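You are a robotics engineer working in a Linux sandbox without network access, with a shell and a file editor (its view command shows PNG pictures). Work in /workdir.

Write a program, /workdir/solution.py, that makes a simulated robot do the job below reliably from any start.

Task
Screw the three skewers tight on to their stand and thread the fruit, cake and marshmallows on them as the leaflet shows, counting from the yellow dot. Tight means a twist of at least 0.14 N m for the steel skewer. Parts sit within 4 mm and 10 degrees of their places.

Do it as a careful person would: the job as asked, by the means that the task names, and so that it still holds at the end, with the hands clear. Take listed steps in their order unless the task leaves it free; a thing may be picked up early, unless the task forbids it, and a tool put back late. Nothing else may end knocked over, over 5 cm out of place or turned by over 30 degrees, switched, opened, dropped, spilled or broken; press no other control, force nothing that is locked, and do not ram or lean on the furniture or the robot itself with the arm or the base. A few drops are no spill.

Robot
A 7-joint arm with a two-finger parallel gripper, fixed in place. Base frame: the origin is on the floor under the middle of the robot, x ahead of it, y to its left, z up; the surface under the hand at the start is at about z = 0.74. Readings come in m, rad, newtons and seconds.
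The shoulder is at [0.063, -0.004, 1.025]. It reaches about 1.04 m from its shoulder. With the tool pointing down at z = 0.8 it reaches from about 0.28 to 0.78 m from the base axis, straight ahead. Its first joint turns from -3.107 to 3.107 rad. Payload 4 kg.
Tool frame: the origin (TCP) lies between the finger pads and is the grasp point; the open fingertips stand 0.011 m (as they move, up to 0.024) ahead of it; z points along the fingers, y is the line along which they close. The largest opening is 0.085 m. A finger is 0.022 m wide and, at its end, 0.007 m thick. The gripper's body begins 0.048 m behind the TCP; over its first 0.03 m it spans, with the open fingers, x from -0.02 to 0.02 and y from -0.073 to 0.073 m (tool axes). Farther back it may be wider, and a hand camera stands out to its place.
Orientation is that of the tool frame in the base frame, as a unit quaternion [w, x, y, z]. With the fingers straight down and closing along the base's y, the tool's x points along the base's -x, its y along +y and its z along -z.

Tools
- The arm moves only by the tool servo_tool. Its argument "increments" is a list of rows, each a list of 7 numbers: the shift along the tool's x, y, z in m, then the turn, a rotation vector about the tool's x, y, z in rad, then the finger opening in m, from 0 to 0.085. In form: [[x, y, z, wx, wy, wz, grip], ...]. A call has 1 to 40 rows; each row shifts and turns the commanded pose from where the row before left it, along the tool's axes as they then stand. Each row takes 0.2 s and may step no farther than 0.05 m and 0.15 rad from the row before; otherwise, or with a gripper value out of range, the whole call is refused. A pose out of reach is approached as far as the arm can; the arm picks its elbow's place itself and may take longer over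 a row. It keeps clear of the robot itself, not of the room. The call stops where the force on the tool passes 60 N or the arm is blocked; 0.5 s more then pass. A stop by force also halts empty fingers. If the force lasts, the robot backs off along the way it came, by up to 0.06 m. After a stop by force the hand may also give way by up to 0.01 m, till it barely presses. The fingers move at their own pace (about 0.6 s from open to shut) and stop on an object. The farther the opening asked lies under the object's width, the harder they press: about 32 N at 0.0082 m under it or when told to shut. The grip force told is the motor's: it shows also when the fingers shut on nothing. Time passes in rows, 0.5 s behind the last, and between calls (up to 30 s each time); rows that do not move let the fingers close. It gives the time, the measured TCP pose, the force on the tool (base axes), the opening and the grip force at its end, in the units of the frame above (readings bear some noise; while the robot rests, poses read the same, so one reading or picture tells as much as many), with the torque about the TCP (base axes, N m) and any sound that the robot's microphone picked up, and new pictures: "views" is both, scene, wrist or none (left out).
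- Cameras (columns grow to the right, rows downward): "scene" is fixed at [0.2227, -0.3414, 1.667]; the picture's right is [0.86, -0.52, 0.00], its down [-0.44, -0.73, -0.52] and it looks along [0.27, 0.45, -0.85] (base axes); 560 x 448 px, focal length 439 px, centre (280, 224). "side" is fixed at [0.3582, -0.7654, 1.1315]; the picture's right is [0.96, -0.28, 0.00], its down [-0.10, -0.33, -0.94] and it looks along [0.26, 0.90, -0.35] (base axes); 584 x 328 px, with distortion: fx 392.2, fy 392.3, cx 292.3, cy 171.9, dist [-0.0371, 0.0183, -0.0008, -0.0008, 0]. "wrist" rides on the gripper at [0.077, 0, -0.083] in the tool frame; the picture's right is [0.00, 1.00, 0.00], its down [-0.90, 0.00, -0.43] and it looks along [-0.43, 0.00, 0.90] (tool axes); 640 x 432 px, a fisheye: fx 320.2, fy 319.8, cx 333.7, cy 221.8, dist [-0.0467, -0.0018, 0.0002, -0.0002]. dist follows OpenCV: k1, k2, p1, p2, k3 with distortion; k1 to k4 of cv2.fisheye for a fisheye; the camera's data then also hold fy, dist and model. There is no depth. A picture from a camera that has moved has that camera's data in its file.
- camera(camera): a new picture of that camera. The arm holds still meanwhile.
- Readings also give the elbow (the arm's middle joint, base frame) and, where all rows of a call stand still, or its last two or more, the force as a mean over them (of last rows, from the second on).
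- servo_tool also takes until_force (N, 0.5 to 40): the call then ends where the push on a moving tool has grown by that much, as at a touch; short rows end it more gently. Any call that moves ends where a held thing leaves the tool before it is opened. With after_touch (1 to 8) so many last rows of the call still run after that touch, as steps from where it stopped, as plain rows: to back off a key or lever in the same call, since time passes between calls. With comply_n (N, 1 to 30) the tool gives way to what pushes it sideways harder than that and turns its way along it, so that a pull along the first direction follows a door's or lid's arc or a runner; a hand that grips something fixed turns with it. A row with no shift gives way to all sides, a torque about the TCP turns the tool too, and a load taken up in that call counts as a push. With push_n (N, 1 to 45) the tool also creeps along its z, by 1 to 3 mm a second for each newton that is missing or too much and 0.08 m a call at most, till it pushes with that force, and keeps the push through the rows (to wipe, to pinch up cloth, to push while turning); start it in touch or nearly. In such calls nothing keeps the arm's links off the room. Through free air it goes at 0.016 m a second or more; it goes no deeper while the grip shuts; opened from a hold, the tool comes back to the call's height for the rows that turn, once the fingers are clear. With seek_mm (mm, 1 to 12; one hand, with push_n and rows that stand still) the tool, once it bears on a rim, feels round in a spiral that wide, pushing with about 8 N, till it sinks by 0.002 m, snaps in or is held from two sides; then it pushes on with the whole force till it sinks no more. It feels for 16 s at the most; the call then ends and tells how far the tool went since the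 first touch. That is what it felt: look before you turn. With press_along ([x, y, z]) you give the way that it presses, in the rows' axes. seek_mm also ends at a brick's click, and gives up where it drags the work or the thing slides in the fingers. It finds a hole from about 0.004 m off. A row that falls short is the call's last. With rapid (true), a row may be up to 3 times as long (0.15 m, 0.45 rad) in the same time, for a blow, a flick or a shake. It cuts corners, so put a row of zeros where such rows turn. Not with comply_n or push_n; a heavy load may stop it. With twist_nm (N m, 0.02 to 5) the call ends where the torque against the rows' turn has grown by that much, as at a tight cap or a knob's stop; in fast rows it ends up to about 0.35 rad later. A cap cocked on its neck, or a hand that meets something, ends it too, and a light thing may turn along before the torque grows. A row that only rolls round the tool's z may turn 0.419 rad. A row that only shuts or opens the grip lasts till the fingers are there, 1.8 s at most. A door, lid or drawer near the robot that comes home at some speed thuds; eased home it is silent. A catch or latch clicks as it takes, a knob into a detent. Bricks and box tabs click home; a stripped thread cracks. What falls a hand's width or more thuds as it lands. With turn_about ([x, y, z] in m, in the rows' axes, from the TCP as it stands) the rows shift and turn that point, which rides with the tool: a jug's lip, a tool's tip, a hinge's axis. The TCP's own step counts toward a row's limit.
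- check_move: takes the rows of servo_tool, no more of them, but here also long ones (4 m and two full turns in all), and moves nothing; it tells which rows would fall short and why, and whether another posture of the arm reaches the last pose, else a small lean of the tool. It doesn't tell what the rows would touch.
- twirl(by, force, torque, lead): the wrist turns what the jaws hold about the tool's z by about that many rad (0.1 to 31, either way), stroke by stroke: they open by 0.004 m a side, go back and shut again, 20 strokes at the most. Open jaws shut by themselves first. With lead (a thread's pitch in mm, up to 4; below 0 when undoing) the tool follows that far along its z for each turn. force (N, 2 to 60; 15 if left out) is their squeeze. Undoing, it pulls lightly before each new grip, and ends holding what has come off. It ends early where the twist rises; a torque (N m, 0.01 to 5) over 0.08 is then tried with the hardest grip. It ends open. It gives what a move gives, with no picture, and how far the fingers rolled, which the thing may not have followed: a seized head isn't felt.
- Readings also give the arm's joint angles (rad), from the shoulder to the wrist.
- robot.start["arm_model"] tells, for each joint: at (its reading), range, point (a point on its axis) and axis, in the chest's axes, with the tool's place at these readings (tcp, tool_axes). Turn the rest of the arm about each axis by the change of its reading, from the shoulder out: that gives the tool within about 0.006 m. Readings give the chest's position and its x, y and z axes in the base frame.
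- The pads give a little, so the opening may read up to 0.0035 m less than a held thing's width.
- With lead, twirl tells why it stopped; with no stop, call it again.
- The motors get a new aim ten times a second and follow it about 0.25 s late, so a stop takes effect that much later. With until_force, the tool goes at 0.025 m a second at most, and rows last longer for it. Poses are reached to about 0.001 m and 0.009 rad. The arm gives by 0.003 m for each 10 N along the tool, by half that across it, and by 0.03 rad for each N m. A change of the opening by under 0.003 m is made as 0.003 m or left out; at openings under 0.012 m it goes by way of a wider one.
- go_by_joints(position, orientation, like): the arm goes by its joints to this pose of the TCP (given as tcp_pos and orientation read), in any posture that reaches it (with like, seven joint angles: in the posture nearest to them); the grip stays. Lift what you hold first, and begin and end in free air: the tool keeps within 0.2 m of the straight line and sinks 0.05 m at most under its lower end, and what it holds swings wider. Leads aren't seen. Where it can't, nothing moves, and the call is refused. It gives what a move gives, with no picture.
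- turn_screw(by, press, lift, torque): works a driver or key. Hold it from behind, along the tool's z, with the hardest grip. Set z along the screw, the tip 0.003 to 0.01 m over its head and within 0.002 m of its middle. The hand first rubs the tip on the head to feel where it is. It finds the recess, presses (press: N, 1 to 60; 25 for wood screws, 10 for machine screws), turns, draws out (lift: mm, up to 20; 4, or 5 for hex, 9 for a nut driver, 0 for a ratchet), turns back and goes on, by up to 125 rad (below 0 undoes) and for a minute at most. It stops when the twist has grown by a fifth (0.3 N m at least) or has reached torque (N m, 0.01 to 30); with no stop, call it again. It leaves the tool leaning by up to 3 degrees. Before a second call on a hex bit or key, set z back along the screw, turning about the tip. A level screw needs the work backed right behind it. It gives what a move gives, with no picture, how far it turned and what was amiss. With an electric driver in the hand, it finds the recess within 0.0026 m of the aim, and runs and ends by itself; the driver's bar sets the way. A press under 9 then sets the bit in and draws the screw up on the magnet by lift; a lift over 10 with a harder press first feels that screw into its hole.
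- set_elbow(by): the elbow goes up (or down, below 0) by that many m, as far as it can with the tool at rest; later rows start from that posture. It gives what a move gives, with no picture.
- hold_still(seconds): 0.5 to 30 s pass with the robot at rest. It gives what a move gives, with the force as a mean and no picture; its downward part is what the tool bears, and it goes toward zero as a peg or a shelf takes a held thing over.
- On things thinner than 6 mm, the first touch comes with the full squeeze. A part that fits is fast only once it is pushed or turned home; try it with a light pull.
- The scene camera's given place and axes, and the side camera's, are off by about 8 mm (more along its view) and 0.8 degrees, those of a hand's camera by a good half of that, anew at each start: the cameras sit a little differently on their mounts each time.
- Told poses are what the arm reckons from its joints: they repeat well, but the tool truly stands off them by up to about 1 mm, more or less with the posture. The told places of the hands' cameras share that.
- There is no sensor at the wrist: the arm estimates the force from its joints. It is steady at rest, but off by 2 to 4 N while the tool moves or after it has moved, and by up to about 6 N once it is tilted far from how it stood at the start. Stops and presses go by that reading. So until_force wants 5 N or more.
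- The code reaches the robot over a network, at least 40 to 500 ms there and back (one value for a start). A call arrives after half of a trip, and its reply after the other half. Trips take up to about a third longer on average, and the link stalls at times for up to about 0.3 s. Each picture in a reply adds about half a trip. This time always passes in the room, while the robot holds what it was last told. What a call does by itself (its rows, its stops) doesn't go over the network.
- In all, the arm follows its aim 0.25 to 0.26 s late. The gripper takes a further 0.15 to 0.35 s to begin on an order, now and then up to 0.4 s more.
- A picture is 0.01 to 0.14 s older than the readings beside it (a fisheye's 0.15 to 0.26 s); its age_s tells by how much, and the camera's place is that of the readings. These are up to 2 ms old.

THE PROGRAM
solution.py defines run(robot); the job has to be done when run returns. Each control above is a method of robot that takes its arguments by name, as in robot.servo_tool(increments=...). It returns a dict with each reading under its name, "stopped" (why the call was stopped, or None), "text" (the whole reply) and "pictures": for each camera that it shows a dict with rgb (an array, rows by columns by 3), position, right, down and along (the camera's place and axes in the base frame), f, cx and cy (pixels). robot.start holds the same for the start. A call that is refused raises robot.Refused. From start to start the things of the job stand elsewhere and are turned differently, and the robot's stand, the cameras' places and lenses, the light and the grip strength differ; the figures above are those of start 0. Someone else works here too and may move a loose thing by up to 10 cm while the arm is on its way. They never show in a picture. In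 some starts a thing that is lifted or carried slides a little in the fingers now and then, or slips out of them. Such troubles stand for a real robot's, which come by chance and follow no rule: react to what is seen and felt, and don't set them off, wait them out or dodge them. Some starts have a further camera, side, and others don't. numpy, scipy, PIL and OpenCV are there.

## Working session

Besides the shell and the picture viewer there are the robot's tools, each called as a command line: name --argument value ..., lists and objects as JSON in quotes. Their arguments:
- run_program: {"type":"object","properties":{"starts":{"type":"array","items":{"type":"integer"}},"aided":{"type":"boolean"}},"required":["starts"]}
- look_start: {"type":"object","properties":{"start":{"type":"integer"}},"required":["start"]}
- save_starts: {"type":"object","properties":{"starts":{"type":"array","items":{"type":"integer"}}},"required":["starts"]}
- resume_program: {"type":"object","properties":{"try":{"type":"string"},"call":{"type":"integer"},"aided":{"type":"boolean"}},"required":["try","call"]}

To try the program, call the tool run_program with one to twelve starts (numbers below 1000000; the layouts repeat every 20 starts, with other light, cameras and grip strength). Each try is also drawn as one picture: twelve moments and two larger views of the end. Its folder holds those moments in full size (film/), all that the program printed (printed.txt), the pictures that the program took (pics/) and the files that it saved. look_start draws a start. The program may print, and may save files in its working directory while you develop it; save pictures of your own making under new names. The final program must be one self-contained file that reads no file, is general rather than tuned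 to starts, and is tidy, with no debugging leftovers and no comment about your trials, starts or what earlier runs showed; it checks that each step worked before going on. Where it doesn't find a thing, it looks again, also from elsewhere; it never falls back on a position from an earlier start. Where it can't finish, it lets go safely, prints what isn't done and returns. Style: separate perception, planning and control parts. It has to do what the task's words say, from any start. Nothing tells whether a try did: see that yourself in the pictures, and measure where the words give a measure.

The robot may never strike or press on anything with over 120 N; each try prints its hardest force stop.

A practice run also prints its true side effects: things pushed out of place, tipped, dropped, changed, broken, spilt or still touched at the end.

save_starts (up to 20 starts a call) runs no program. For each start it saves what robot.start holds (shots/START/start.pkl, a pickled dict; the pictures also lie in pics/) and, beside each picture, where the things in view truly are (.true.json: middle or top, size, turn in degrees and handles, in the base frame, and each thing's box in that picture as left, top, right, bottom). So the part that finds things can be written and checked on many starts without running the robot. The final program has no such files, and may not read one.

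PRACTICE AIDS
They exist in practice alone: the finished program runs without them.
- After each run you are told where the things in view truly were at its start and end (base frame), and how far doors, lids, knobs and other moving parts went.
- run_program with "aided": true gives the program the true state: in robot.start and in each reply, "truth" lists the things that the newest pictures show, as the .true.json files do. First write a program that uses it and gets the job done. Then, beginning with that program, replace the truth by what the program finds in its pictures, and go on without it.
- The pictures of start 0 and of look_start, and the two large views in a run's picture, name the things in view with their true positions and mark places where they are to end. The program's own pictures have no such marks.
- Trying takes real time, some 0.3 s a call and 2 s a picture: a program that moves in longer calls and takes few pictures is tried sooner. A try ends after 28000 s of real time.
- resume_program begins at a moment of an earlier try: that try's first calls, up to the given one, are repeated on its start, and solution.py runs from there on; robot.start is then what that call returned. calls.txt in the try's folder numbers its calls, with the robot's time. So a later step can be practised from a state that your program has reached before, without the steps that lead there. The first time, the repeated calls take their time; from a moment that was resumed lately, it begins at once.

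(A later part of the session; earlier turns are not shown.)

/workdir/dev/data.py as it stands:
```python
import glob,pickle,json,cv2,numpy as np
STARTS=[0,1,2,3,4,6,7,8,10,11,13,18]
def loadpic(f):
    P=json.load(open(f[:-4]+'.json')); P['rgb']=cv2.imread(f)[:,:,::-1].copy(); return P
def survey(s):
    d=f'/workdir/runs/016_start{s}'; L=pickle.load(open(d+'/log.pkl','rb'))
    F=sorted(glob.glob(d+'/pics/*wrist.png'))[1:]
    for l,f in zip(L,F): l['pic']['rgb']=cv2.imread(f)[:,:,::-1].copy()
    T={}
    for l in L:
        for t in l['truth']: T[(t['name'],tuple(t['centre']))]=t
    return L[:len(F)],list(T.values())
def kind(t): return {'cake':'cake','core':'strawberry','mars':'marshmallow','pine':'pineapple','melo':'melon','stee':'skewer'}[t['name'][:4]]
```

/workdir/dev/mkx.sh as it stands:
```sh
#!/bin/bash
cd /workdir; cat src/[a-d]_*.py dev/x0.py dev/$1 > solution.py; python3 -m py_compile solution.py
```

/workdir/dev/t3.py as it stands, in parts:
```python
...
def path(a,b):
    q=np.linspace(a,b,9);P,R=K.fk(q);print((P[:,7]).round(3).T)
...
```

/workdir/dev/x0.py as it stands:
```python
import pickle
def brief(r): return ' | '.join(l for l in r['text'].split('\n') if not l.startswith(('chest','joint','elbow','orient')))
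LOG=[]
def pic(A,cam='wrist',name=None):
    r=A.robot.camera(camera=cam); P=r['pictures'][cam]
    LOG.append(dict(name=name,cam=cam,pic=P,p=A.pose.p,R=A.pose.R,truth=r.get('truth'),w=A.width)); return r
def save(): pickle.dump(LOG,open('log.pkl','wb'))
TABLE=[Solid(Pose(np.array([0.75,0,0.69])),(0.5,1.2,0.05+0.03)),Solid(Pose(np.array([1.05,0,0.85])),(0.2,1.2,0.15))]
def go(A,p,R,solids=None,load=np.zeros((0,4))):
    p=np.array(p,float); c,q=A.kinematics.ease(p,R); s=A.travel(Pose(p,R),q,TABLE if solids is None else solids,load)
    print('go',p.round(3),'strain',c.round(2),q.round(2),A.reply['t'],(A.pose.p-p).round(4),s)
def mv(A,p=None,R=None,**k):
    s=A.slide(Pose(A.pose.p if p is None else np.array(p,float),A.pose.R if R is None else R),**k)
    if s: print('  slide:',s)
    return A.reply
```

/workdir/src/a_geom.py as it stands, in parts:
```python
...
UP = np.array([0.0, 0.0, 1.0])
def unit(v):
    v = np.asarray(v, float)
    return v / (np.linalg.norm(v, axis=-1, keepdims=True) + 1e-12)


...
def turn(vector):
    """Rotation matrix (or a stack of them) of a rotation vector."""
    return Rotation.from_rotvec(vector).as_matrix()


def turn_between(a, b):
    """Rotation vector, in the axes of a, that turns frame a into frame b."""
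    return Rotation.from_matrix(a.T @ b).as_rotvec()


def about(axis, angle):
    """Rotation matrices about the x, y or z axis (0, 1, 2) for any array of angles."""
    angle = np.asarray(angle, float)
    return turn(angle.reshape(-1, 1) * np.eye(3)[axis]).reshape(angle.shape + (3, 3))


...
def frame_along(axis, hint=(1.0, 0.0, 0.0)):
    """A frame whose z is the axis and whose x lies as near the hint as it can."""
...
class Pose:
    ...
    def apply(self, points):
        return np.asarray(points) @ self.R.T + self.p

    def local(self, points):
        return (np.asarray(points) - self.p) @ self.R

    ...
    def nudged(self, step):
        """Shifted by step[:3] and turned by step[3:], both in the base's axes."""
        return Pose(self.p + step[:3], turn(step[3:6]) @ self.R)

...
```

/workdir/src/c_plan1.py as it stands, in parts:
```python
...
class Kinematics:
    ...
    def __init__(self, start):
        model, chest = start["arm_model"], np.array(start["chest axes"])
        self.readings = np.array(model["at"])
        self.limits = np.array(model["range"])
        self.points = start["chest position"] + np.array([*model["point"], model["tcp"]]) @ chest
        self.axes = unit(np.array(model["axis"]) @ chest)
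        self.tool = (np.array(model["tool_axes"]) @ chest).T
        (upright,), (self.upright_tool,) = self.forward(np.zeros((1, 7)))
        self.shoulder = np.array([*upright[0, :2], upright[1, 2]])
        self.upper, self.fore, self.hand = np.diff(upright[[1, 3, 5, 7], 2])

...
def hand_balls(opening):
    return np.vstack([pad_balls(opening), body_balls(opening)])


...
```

View /workdir/v/a.png

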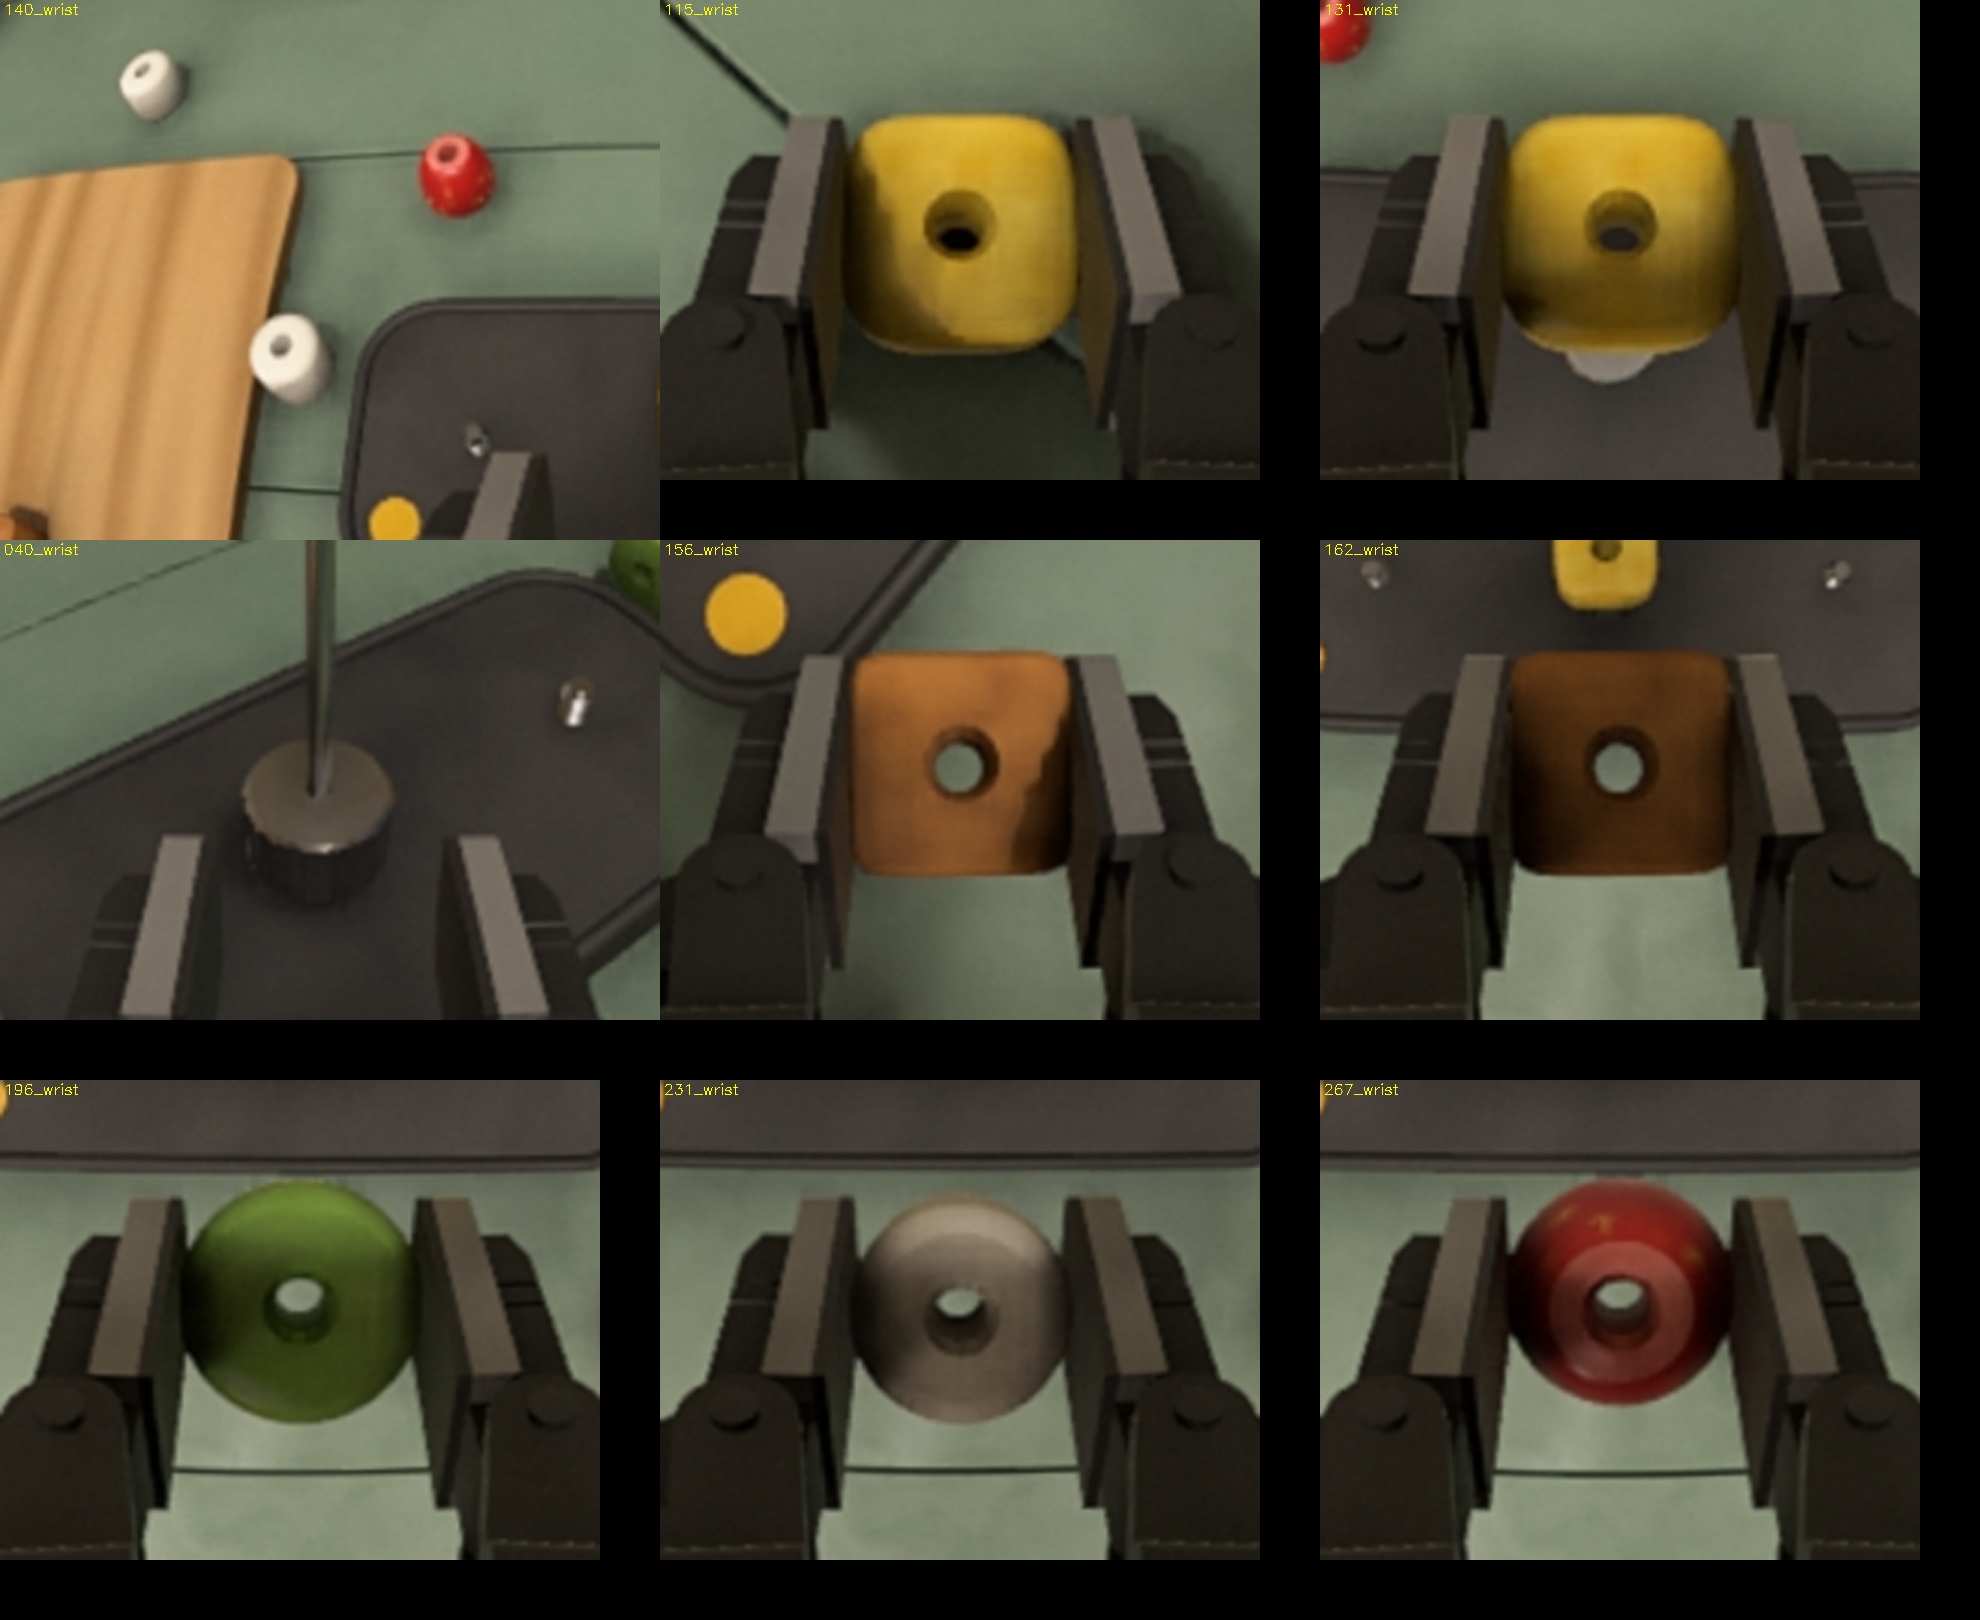

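```bash
cd /workdir
cat > src/b1_view.py <<'EOF'
# ======================================================================================
# Perception: pictures, and fitting known shapes to their edges
# ======================================================================================

# Each material's colour as a line from pale to deep: log(red / green) and log(blue / green),
# counted from the table's own colour so that the light's and the camera's cast drop out.
PALETTE = {
    "table": ((0.0, 0.0), (-0.03, -0.08)),
    "grey": ((0.12, 0.10), (0.20, 0.06)),
    "board": ((0.31, -0.16), (0.41, -0.32)),
    "cake": ((0.50, -0.40), (0.62, -0.75)),
    "pineapple": ((0.18, -0.50), (0.33, -1.50)),
    "melon": ((-0.03, -0.32), (-0.20, -1.20)),
    "strawberry": ((0.55, 0.05), (1.70, 0.0)),
}


class View:
    """One picture of the hand's fisheye camera, with the place it was taken from."""

    def __init__(self, picture, tool, opening):
        axes = np.column_stack([picture[name] for name in ("right", "down", "along")])
        self.told = Pose(np.array(picture["position"]), Rotation.from_matrix(axes).as_matrix())
        self.pose, self.tool = self.told, tool
        self.focal = np.array([picture["f"], picture["fy"]])
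        self.centre = np.array([picture["cx"], picture["cy"]])
        self.bend = np.poly1d([*picture["dist"][3::-1], 1.0])
        logs = np.log(cv2.GaussianBlur(picture["rgb"].astype(np.float32), (0, 0), 0.7) + 6)
        self.colours = np.dstack([logs[..., 0] - logs[..., 1], logs[..., 2] - logs[..., 1], logs.max(-1)])
        self.lit = cv2.erode(self.lens_circle(picture["rgb"]), np.ones((9, 9)), borderValue=0)
        self.open = self.lit.copy()
        for *place, radius in hand_balls(opening)[hand_balls(opening)[:, 2] > -0.085]:
            place = tool.apply(place)
            size = self.focal[0] * (radius + 0.005) / np.linalg.norm(place - self.pose.p)
            if self.pose.local(place)[2] > 0.02:
                cv2.circle(self.open, self.project(place).round().astype(int).tolist(), int(size), 0, -1)

    @staticmethod
    def lens_circle(rgb):
        bright = cv2.morphologyEx((rgb.max(-1) > 24).astype(np.uint8), cv2.MORPH_OPEN, np.ones((5, 5)))
        return cv2.fillConvexPoly(np.zeros_like(bright), cv2.convexHull(cv2.findNonZero(bright)), 1)

    def project(self, points):
        q = self.pose.local(points)
        off = np.hypot(q[..., 0], q[..., 1]) + 1e-12
        angle = np.minimum(np.arctan2(off, q[..., 2]), 1.8)
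        return q[..., :2] * (angle * self.bend(angle ** 2) / off)[..., None] * self.focal + self.centre

    def rays(self, pixels):
        flat = (np.asarray(pixels, float) - self.centre) / self.focal
        angle = off = np.linalg.norm(flat, axis=-1, keepdims=True) + 1e-12
        for _ in range(6):
            angle = off / self.bend(angle ** 2)
        return np.concatenate([flat * np.sin(angle) / off, np.cos(angle)], -1) @ self.pose.R.T

    def on_level(self, pixels, z):
        rays = self.rays(pixels)
        return self.pose.p + rays * (z - self.pose.p[2]) / np.minimum(rays[..., 2:], -1e-3)

    def read(self, image, pixels):
        """An image's values at an array of pixel places; zero outside the picture."""
        rows = np.asarray(pixels, np.float32).reshape(-1, pixels.shape[-2], 2)
        values = cv2.remap(image, rows, None, cv2.INTER_LINEAR)
        return values.reshape(pixels.shape[:-1] + image.shape[2:])

    def shows(self, points):
        return self.read(self.open, self.project(np.atleast_2d(points))) > 0

    def sort_colours(self, tint):
        """Counts the colours from the table's and gives each pixel the nearest material."""
        chroma = self.colours[..., :2] - np.float32(tint)
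        distances = []
        for pale, deep in np.float32(list(PALETTE.values())):
            span = deep - pale
            share = np.clip((chroma - pale) @ span / (span @ span), 0, 1)
            distances.append(np.square(chroma - pale - share[..., None] * span) @ np.ones(2, np.float32))
        self.materials = np.argmin(distances, 0).astype(np.uint8)
        table = self.colours[..., 2][(self.materials == 0) & (self.open > 0)]
        light = self.colours[..., 2] - (np.percentile(table, 60) if table.size else np.log(128))
        self.colours = np.dstack([chroma, light]).astype(np.float32)

    def mask(self, material, darkest=-1.0, brightest=9.0):
        light = self.colours[..., 2]
        return ((self.materials == list(PALETTE).index(material))
                & (light > darkest) & (light < brightest)).astype(np.uint8)


def lathe(rings, core=(0.0, 0.0), count=32):
    """Surface points of rings (radius, z) drawn round the corners of a core rectangle."""
    angles = (np.arange(count) + 0.5) * 2 * np.pi / count
    circle = np.column_stack([np.cos(angles), np.sin(angles)])
    return np.vstack([np.column_stack([np.sign(circle) * core + radius * circle, np.full(count, z)])
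                      for radius, z in rings])


def outline(view, points, spacing):
    """Evenly spaced points on the outline of a convex body, and the outline's directions there."""
    frame = frame_along(points.mean(0) - view.pose.p)
    q = (points - view.pose.p) @ frame
    flat = q[:, :2] / np.maximum(q[:, 2:], 1e-3)
    corners = points[cv2.convexHull(np.float32(flat * 1000), returnPoints=False)[:, 0]]
    sides = np.roll(corners, -1, 0) - corners
    pixels = view.project(corners)
    ends = np.concatenate([[0], np.cumsum(np.linalg.norm(np.roll(pixels, -1, 0) - pixels, axis=1))])
    places = np.interp(np.arange(0, ends[-1], max(spacing, ends[-1] / 150)), ends, np.arange(len(ends)))
    index = places.astype(int)
    return corners[index] + (places - index)[:, None] * sides[index], unit(sides[index])


def circle(pose, radius, count=16):
    """Points on a circle about a pose's z, and the circle's directions there."""
    ring = lathe([(1.0, 0.0)], count=count)
    return pose.apply(radius * ring), np.cross(UP, ring) @ pose.R.T


@dataclass
class Edges:
    """Model points matched to a picture's edges."""
    points: np.ndarray
    slopes: np.ndarray      # pixels across the edge for each metre that a point moves
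    offsets: np.ndarray     # pixels from each point to the edge that was found
    weights: np.ndarray

    @classmethod
    def match(cls, view, points, directions, reach):
        pixels = view.project(points)
        jacobian = (view.project(points[:, None] + 1e-5 * np.eye(3)) - pixels[:, None]) / 1e-5
        along = unit(np.einsum("ni,nij->nj", directions, jacobian))
        across = along[:, ::-1] * (1, -1)
        steps = np.arange(-reach - 1.5, reach + 1.6, 0.5)
        lines = pixels[:, None] + steps[:, None] * across[:, None]
        colours = sum(view.read(view.colours, lines + k * along[:, None]) for k in (-1, 0, 1)) / 3
        change = np.linalg.norm((colours[:, 4:] - colours[:, :-4]) * (2.5, 2.5, 1.0), axis=-1)
        steps = steps[2:-2]
        peaks = (change[:, 1:-1] >= change[:, :-2]) & (change[:, 1:-1] > change[:, 2:])
        merit = peaks * np.sqrt(change[:, 1:-1]) * np.exp(-0.5 * (steps[1:-1] / reach) ** 2)
        best, rows = np.argmax(merit, 1) + 1, np.arange(len(points))
        before, top, after = (change[rows, best + k] for k in (-1, 0, 1))
        offsets = steps[best] + np.clip(0.25 * (after - before) / (2 * top - before - after + 1e-9), -0.5, 0.5)
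        weights = peaks.any(1) * np.clip((top - 0.08) / 0.25, 0, 1)
        return cls(points, np.einsum("nij,nj->ni", jacobian, across), offsets, weights)

    def pose_rows(self, centre):
        """How the offsets shrink as the body shifts, and turns about its centre."""
        return np.hstack([self.slopes, np.cross(self.points - centre, self.slopes)])

    def agreement(self):
        return self.weights * np.exp(-0.5 * (self.offsets / 0.8) ** 2)


def robust_step(rows, offsets, weights, scale, stiffness, pull):
    """Least squares that ignores outliers, with springs that pull each unknown toward a value."""
    step = np.zeros(rows.shape[1])
    for _ in range(4):
        trust = weights / (1 + ((offsets - rows @ step) / scale) ** 2)
        step = np.linalg.solve(rows.T @ (rows * trust[:, None]) + np.diag(stiffness),
                               rows.T @ (trust * offsets) + stiffness * pull)
    return step


def match_edges(model, pose, views, reach, unhidden=False):
    """The edges of a model at a pose, for each view that shows some of them."""
    found = []
    for view in views:
        points, directions = (np.vstack(part) for part in zip(*model.contours(view, pose)))
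        seen = unhidden | view.shows(points)
        if seen.sum() > 4:
            found.append((view, Edges.match(view, points[seen], directions[seen], reach)))
    return found


def fit_pose(model, pose, views, freedom, reaches=(4, 3, 2, 2), unhidden=False):
    """Moves a model on to the pictures' edges; gives its pose and the share of edges that agree.

    The freedom tells how far it may be expected to shift (x, y, z) and turn (x, y, z).
    """
    first, stiffness = pose, 1 / np.square(freedom)
    for reach in reaches:
        edges = [e for _, e in match_edges(model, pose, views, reach, unhidden)]
        if not edges:
            return pose, 0.0
        back = np.concatenate([first.p - pose.p, pose.R @ turn_between(pose.R, first.R)])
        pose = pose.nudged(robust_step(
            np.vstack([e.pose_rows(pose.p) for e in edges]), np.concatenate([e.offsets for e in edges]),
            np.concatenate([e.weights for e in edges]), reach / 3, stiffness, back))
    return pose, np.concatenate([e.agreement() for e in edges]).mean()


EOF
cat > dev/P.py <<'EOF'
import glob,sys
sys.path.insert(0,'/workdir/dev')
for _f in sorted(glob.glob('/workdir/src/[a-e]*.py')): exec(compile(open(_f).read(),_f,'exec'))
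from data import *
def views_of(L): return [View(l['pic'],Pose(l['p'],l['R']),l['w']) for l in L if l['cam']=='wrist']
def draw(rgb,view,model,pose,size=60,sc=4,reach=2,unhidden=False):
    c=view.project(pose.p); x0,y0=int(c[0]-size),int(c[1]-size)
    M=np.float32([[sc,0,-x0*sc+sc/2],[0,sc,-y0*sc+sc/2]]); im=cv2.warpAffine(rgb[:,:,::-1],M,(2*size*sc,2*size*sc),flags=cv2.INTER_CUBIC)
    for v,e in match_edges(model,pose,[view],reach,unhidden):
        for p,a in zip(v.project(e.points),e.agreement()):
            cv2.circle(im,(int((p[0]-x0)*sc+sc/2),int((p[1]-y0)*sc+sc/2)),1,(255,255,0) if a>0.4 else (255,0,255),-1)
    return im
def sheet(ims,cols,name='a'):
    H=max(i.shape[0] for i in ims);W=max(i.shape[1] for i in ims); M=np.zeros((H*((len(ims)+cols-1)//cols),W*cols,3),np.uint8)
    for k,i in enumerate(ims): r,c=divmod(k,cols);M[r*H:r*H+i.shape[0],c*W:c*W+i.shape[1]]=i if i.ndim==3 else i[...,None]
    cv2.imwrite(f'/workdir/v/{name}.png',M)
def tint_of(views):
    x,y=np.meshgrid(np.arange(0.36,0.8,0.01),np.arange(-0.6,0.6,0.01)); G=np.column_stack([x.ravel(),y.ravel(),0*x.ravel()+0.74])
    C=np.vstack([v.read(v.colours,v.project(G))[v.shows(G)] for v in views])[:,:2]; t=np.median(C,0)
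    for r in (0.1,0.06,0.04): t=np.median(C[np.linalg.norm(C-t,axis=1)<r],0)
    return t
EOF
sed -i 's/src\/\[a-d\]_\*.py/src\/[a-e]*.py/' dev/mkx.sh
cat > dev/t7.py <<'EOF'
exec(open('/workdir/dev/P.py').read())
import time
COL=np.uint8([(90,110,90),(200,200,200),(255,0,255),(0,60,140),(0,255,255),(0,255,0),(0,0,255)])
ims=[]
for s in (2,4,11,13):
    L,T=survey(s); t0=time.time(); V=views_of(L); t=tint_of(V); 
    for v in V: v.sort_colours(t)
    print(s,t,time.time()-t0)
    for k in (1,6,9):
        v=V[k]; im=(COL[v.materials]*np.clip(np.exp(v.colours[...,2:]*0.7),0,1)).astype(np.uint8); im[v.open==0]//=2; im[v.open==0,0]+=60; ims.append(im)
print(L[0]['pic'].keys(),L[0]['pic']['right'],L[0]['pic']['position'])
sheet(ims,3)
EOF
python3 dev/t7.py
```

```text
2 [-0.03032798 -0.17578846] 1.135228157043457
4 [-0.02875542 -0.2128863 ] 1.1080749034881592
11 [-0.10057689 -0.19381763] 1.0708982944488525
13 [-0.09596273 -0.20138073] 1.068530797958374
dict_keys(['position', 'right', 'down', 'along', 'f', 'cx', 'cy', 'fy', 'dist', 'model', 'age_s', 'rgb']) [ 0.4461 -0.895  -0.0009] [0.4986 0.4797 1.1096]
```

View /workdir/v/a.png

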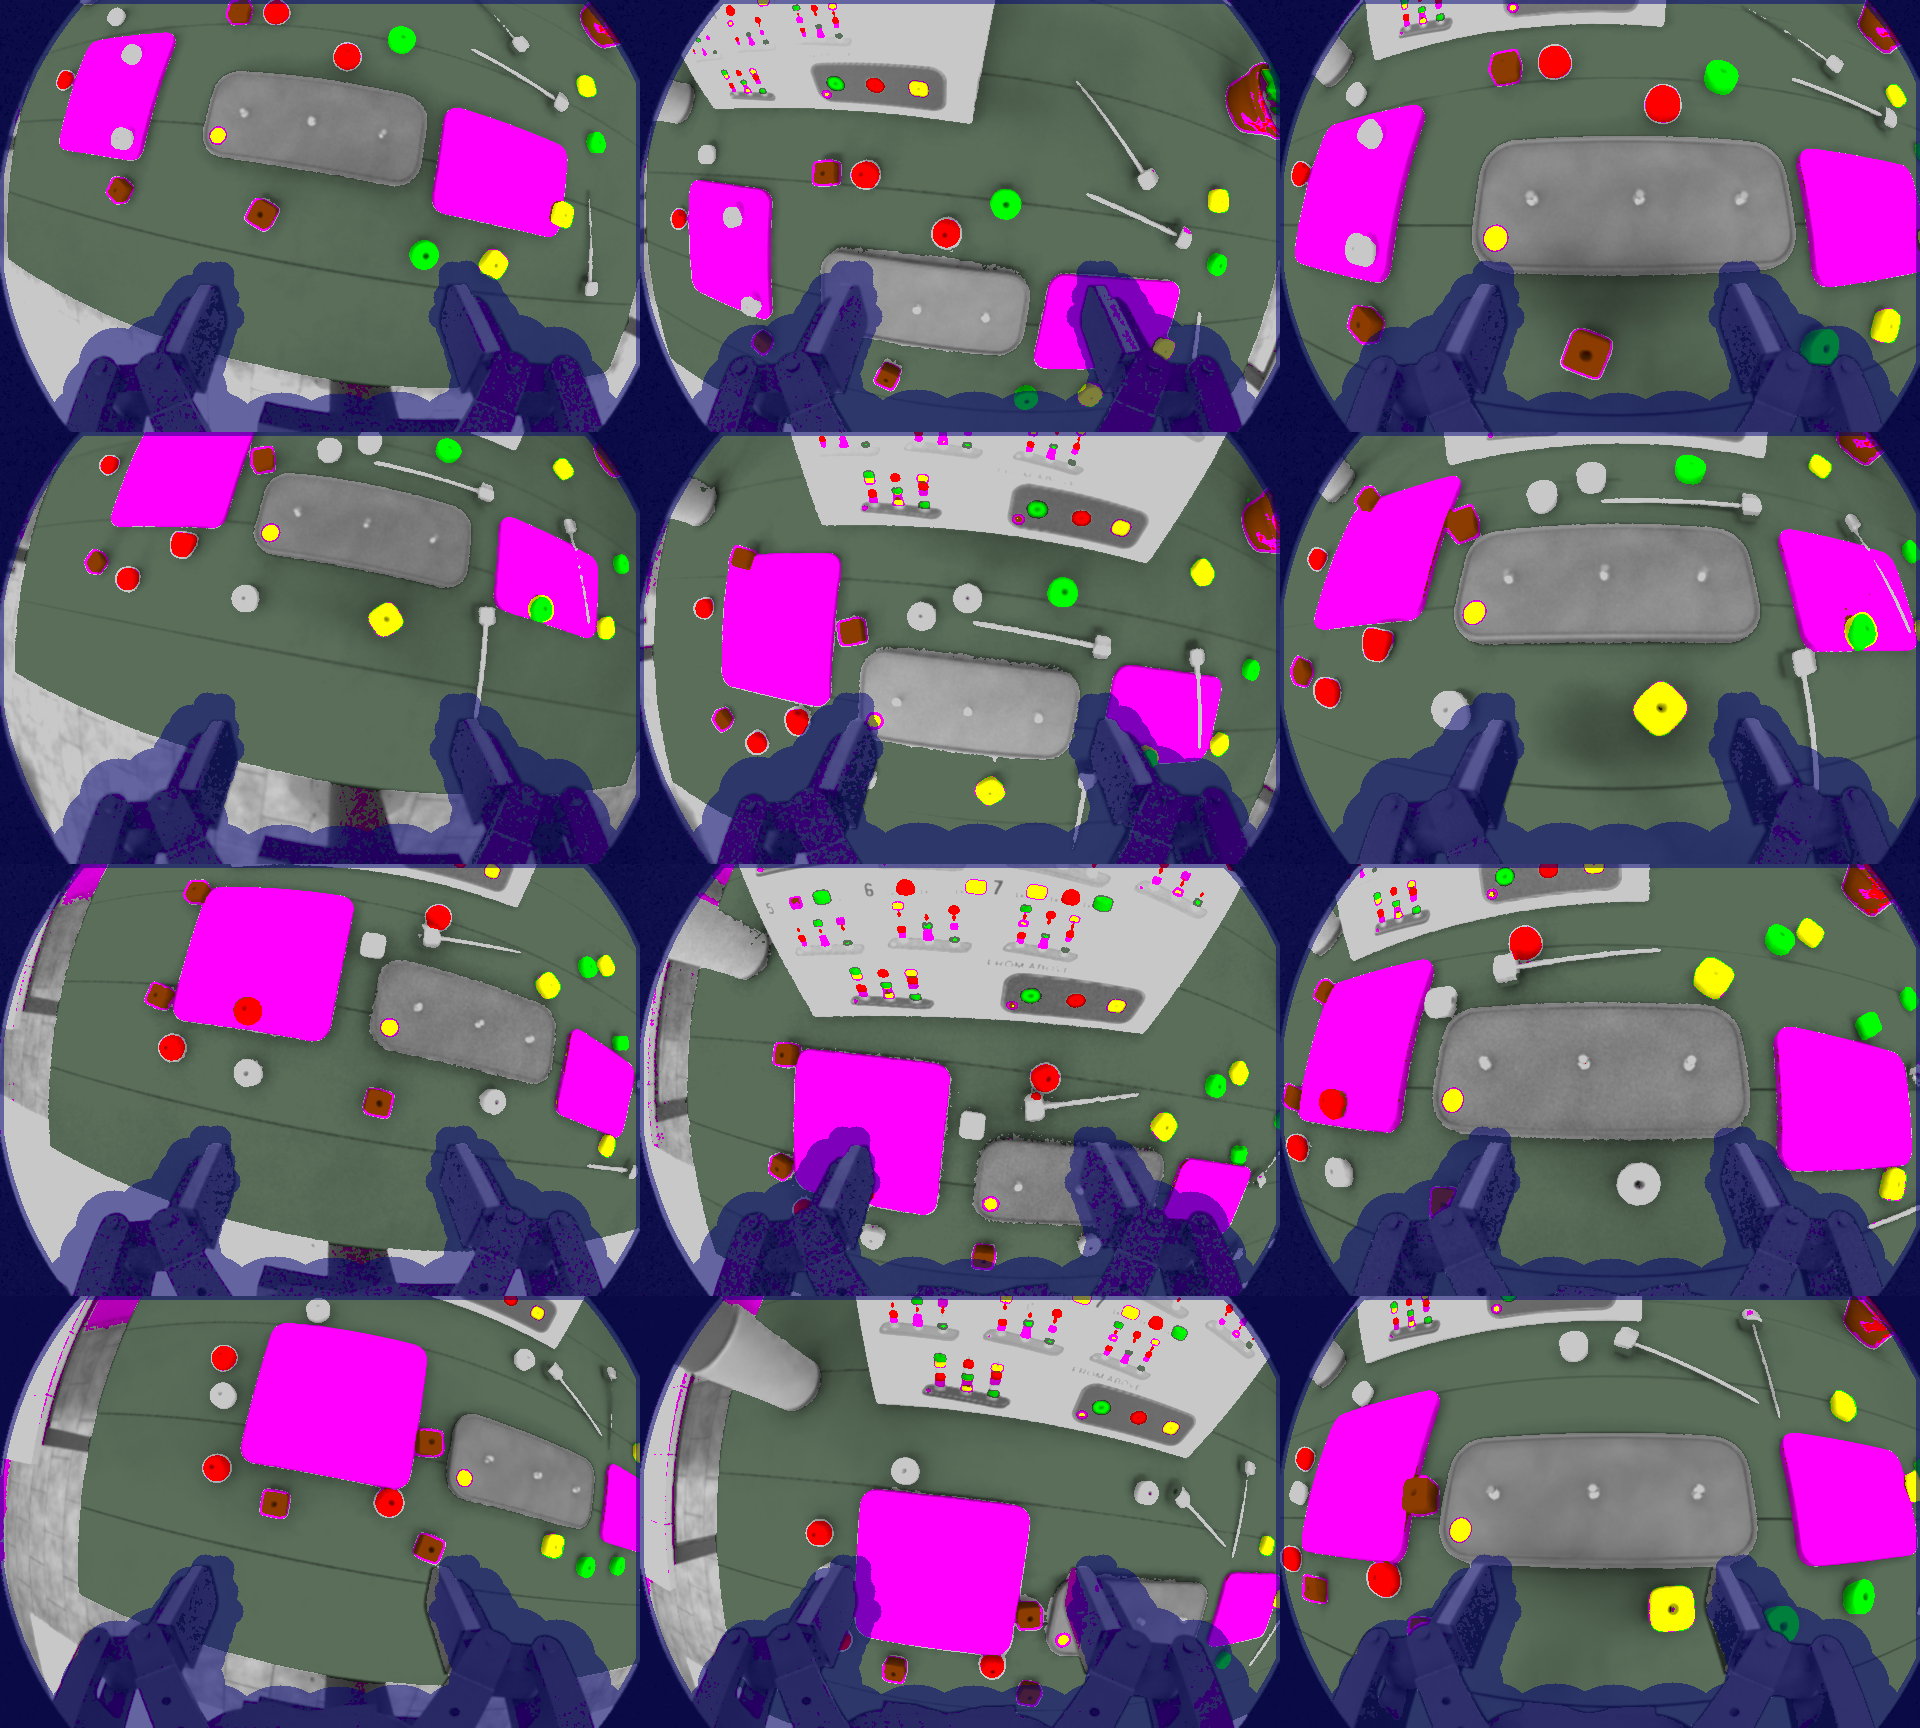

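```bash
cd /workdir; python3 - <<'EOF'
s=open('src/b1_view.py').read()
old=s[s.index("        self.lit = cv2.erode"):s.index("    @staticmethod\n    def lens_circle")]
new='''        self.lit = cv2.erode(self.lens_circle(picture["rgb"]), np.ones((9, 9)), borderValue=0)
        self.settle(mount)

    def settle(self, mount):
        """Corrects the camera's told place by its mount's error, and marks what the hand hides."""
        self.pose, self.open, self.chart = self.told @ mount, self.lit.copy(), None
        shape = hand_balls(self.opening)
        for *place, radius in shape[(shape[:, 2] > -0.07) & (shape[:, 0] >= -0.015)]:
            place = self.tool.apply(place)
            size = self.focal[0] * (radius + 0.003) / np.linalg.norm(place - self.pose.p)
            cv2.circle(self.open, self.project(place).round().astype(int).tolist(), int(size), 0, -1)

'''
s=s.replace(old,new).replace("def __init__(self, picture, tool, opening):","def __init__(self, picture, tool, opening, mount):").replace("        self.pose, self.tool = self.told, tool\n","        self.tool, self.opening = tool, opening\n")
open('src/b1_view.py','w').write(s)
EOF
sed -i "s/def views_of(L): return \[View(l\['pic'\],Pose(l\['p'\],l\['R'\]),l\['w'\])/def views_of(L,mount=Pose(np.zeros(3))): return [View(l['pic'],Pose(l['p'],l['R']),l['w'],mount)/" dev/P.py
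cat > src/b2_things.py <<'EOF'
class Chart:
    """The table seen from straight above: for each material, the share of views that show it."""

    CELL, CORNER, SHAPE = 0.002, np.array([0.28, -0.9]), (380, 900)

    def __init__(self, views, level):
        cells = np.indices(self.SHAPE).transpose(1, 2, 0)
        points = np.dstack([self.place(cells), np.full(self.SHAPE, level)]).astype(np.float32)
        self.votes = np.zeros((len(PALETTE), *self.SHAPE), np.float32)
        self.light = np.zeros(self.SHAPE, np.float32)
        for view in views:
            pixels = view.project(points).astype(np.float32)
            height = view.pose.p[2] - level
            steep = height / np.linalg.norm(points - view.pose.p, axis=-1)
            weight = view.read(view.open, pixels) * (steep > 0.55) * steep ** 10 / height ** 2
            materials = cv2.remap(view.materials, pixels, None, cv2.INTER_NEAREST)
            self.votes += weight * (materials == np.arange(len(PALETTE))[:, None, None])
            self.light += weight * view.read(view.colours[..., 2], pixels)
        total = self.votes.sum(0)
        self.seen = total > 0
        self.votes /= total + 1e-9
        self.light /= total + 1e-9

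    def place(self, cells):
        return self.CORNER + self.CELL * np.asarray(cells)

    def read(self, image, points):
        cells = (np.asarray(points)[..., :2] - self.CORNER) / self.CELL
        return ndimage.map_coordinates(image, np.moveaxis(cells, -1, 0), order=1, output=np.float32)

    def share(self, material):
        return self.votes[list(PALETTE).index(material)]

    def patches(self, mask, thinnest):
        """The places (n, 2) of each connected patch of a mask, once its thin parts are gone."""
        size = int(thinnest / self.CELL) | 1
        disc = cv2.getStructuringElement(cv2.MORPH_ELLIPSE, (size, size))
        labels, count = ndimage.label(cv2.morphologyEx(mask.astype(np.uint8), cv2.MORPH_OPEN, disc))
        return [self.place(np.argwhere(labels == k + 1)) for k in range(count)]


def rectangle(places):
    """Middle, half sizes and turn of the least rectangle round some places; its y is the long way."""
    middle, sides, angle = cv2.minAreaRect(np.float32(places * 1000))
    angle = np.radians(angle) + (np.pi / 2 if sides[0] > sides[1] else 0.0)
    return np.array(middle) / 1000, np.sort(sides) / 2000, angle


class Stand:
    """The tray with three studs. Its frame lies on the table; the yellow dot is at its +y end."""

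    HALF, CORNER, TOP, RIM = (0.055, 0.131), 0.026, 0.016, 0.018
    DOT, DOT_RADIUS = np.array([-0.030, 0.110, 0.016]), 0.0095
    STUDS = np.array([(0.0, y, 0.016) for y in (0.083, 0.0, -0.083)])
    STUD_HEIGHT = 0.011

    def __init__(self, pose):
        self.pose = pose
        self.points = lathe([(self.CORNER, 0.0), (self.CORNER, self.RIM)], np.subtract(self.HALF, self.CORNER))

    def contours(self, view, pose):
        return [outline(view, pose.apply(self.points), 5),
                circle(pose @ Pose(self.DOT), self.DOT_RADIUS, 24)]

    @classmethod
    def find(cls, chart, table):
        dots = [patch.mean(0) for patch in chart.patches(chart.share("pineapple") > 0.4, 0.008)]
        dark = (chart.share("grey") > 0.5) & (chart.light < -0.25)
        for patch in chart.patches(ndimage.binary_fill_holes(dark), 0.05):
            middle, half, angle = rectangle(patch)
            if np.abs(half - cls.HALF).max() < 0.015:
                for yaw in (angle, angle + np.pi):
                    pose = Pose(np.array([*middle, table]), about(2, yaw))
                    if any(np.linalg.norm(dot - pose.apply(cls.DOT)[:2]) < 0.016 for dot in dots):
                        return cls(pose)
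        return None


def calibrate(stand, views):
    """Finds the camera's true place on the hand, and the stand's pose, from views of the stand."""
    first, error = stand.pose, np.zeros(6)
    stiffness = 1 / np.square([1, 1, 0.002, 1e-5, 1e-5, 1] + [0.003] * 3 + [0.005] * 3)
    for reach in (14, 12, 10, 8, 6, 4, 3, 2, 2):
        found = match_edges(stand, stand.pose, views, reach)
        rows = [np.hstack([edges.pose_rows(stand.pose.p),
                           -edges.pose_rows(view.pose.p) @ np.kron(np.eye(2), view.pose.R)])
                for view, edges in found]
        step = robust_step(np.vstack(rows), np.concatenate([e.offsets for _, e in found]),
                           np.concatenate([e.weights for _, e in found]), reach / 2.5, stiffness,
                           np.concatenate([first.p - stand.pose.p, np.zeros(3), -error]))
        stand.pose, error = stand.pose.nudged(step[:6]), error + step[6:]
        mount = Pose(error[:3], turn(error[3:]))
        for view in views:
            view.settle(mount)
    return mount, np.concatenate([e.agreement() for _, e in found]).mean()


EOF
cat > dev/t8.py <<'EOF'
exec(open('/workdir/dev/P.py').read())
import time
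ims=[];out={}
for s in STARTS:
    L,T=survey(s); t0=time.time(); V=views_of(L); t=tint_of(V)
    for v in V: v.sort_colours(t)
    t1=time.time(); ch=Chart(V[:8],0.754); st=Stand.find(ch,0.74); t2=time.time()
    if st is None: print(s,'none'); continue
    near=[v for v in V if np.linalg.norm(v.pose.p[:2]-st.pose.p[:2])<0.3]
    m,ag=calibrate(st,near); out[s]=(m.p,m.R,st.pose.p,st.pose.R,t)
    print(s,len(near),(m.p*1000).round(1),(turn_between(np.eye(3),m.R)*1000).round(1),ag.round(2),st.pose.p.round(4),np.degrees(np.arctan2(st.pose.R[1,0],st.pose.R[0,0])).round(2),round(t2-t1,1),round(time.time()-t2,1))
    if s in (0,11):
        for k in (9,10,11): ims.append(draw(L[k]['pic']['rgb'],V[k],st,st.pose,160,2))
pickle.dump(out,open('/workdir/dev/cal.pkl','wb'))
sheet(ims,3)
EOF
python3 dev/t8.py
```

```text
0 6 [-4.1  4.4  6.4] [13.1 -1.1 10.4] 0.6 [0.5868 0.1504 0.7298] -0.61 0.3 0.2
1 8 [1.8 6.5 9. ] [15.8 -2.7 -0.1] 0.56 [ 0.5889 -0.1008  0.7283] 0.02 0.2 0.2
2 8 [-1.1  1.6 10. ] [8.4 6.2 7.1] 0.55 [0.5883 0.2002 0.7292] 0.28 0.2 0.2
3 8 [ 0.1  0.4 -1. ] [-5.1  1.2 12.2] 0.58 [0.5849 0.0497 0.7396] 0.07 0.2 0.2
4 7 [-8.2  1.1  1.6] [9.1 9.7 9.3] 0.59 [0.6364 0.1518 0.7364] -0.28 0.2 0.2
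6 6 [-4.   6.1 -2.9] [-2.5  3.5 -6.4] 0.62 [0.5835 0.1496 0.7391] 0.31 0.2 0.2
7 8 [-2.6  2.2 11. ] [17.8 15.1 -1.9] 0.64 [0.5875 0.0506 0.7259] 0.09 0.2 0.2
8 8 [ 0.2 11.5  7.5] [16.3 -2.5 10.7] 0.6 [0.5865 0.001  0.73  ] 0.19 0.2 0.2
10 8 [ 1.8  4.1 -6.8] [-5.6  4.4 -2.7] 0.6 [ 0.5842 -0.2004  0.7386] 0.29 0.2 0.2
11 8 [-1.9 -0.  -5.5] [-1.7  3.9 -3.3] 0.6 [ 0.5849 -0.001   0.7387] 0.11 0.2 0.2
13 8 [ 7.4 11.5  4.6] [23.5 -5.3  0.8] 0.54 [ 0.5827 -0.1006  0.7298] -0.0 0.2 0.2
18 8 [-3.   6.9  9.8] [14.6 -2.4  4.5] 0.6 [0.5843 0.1986 0.7295] 0.04 0.2 0.2
```

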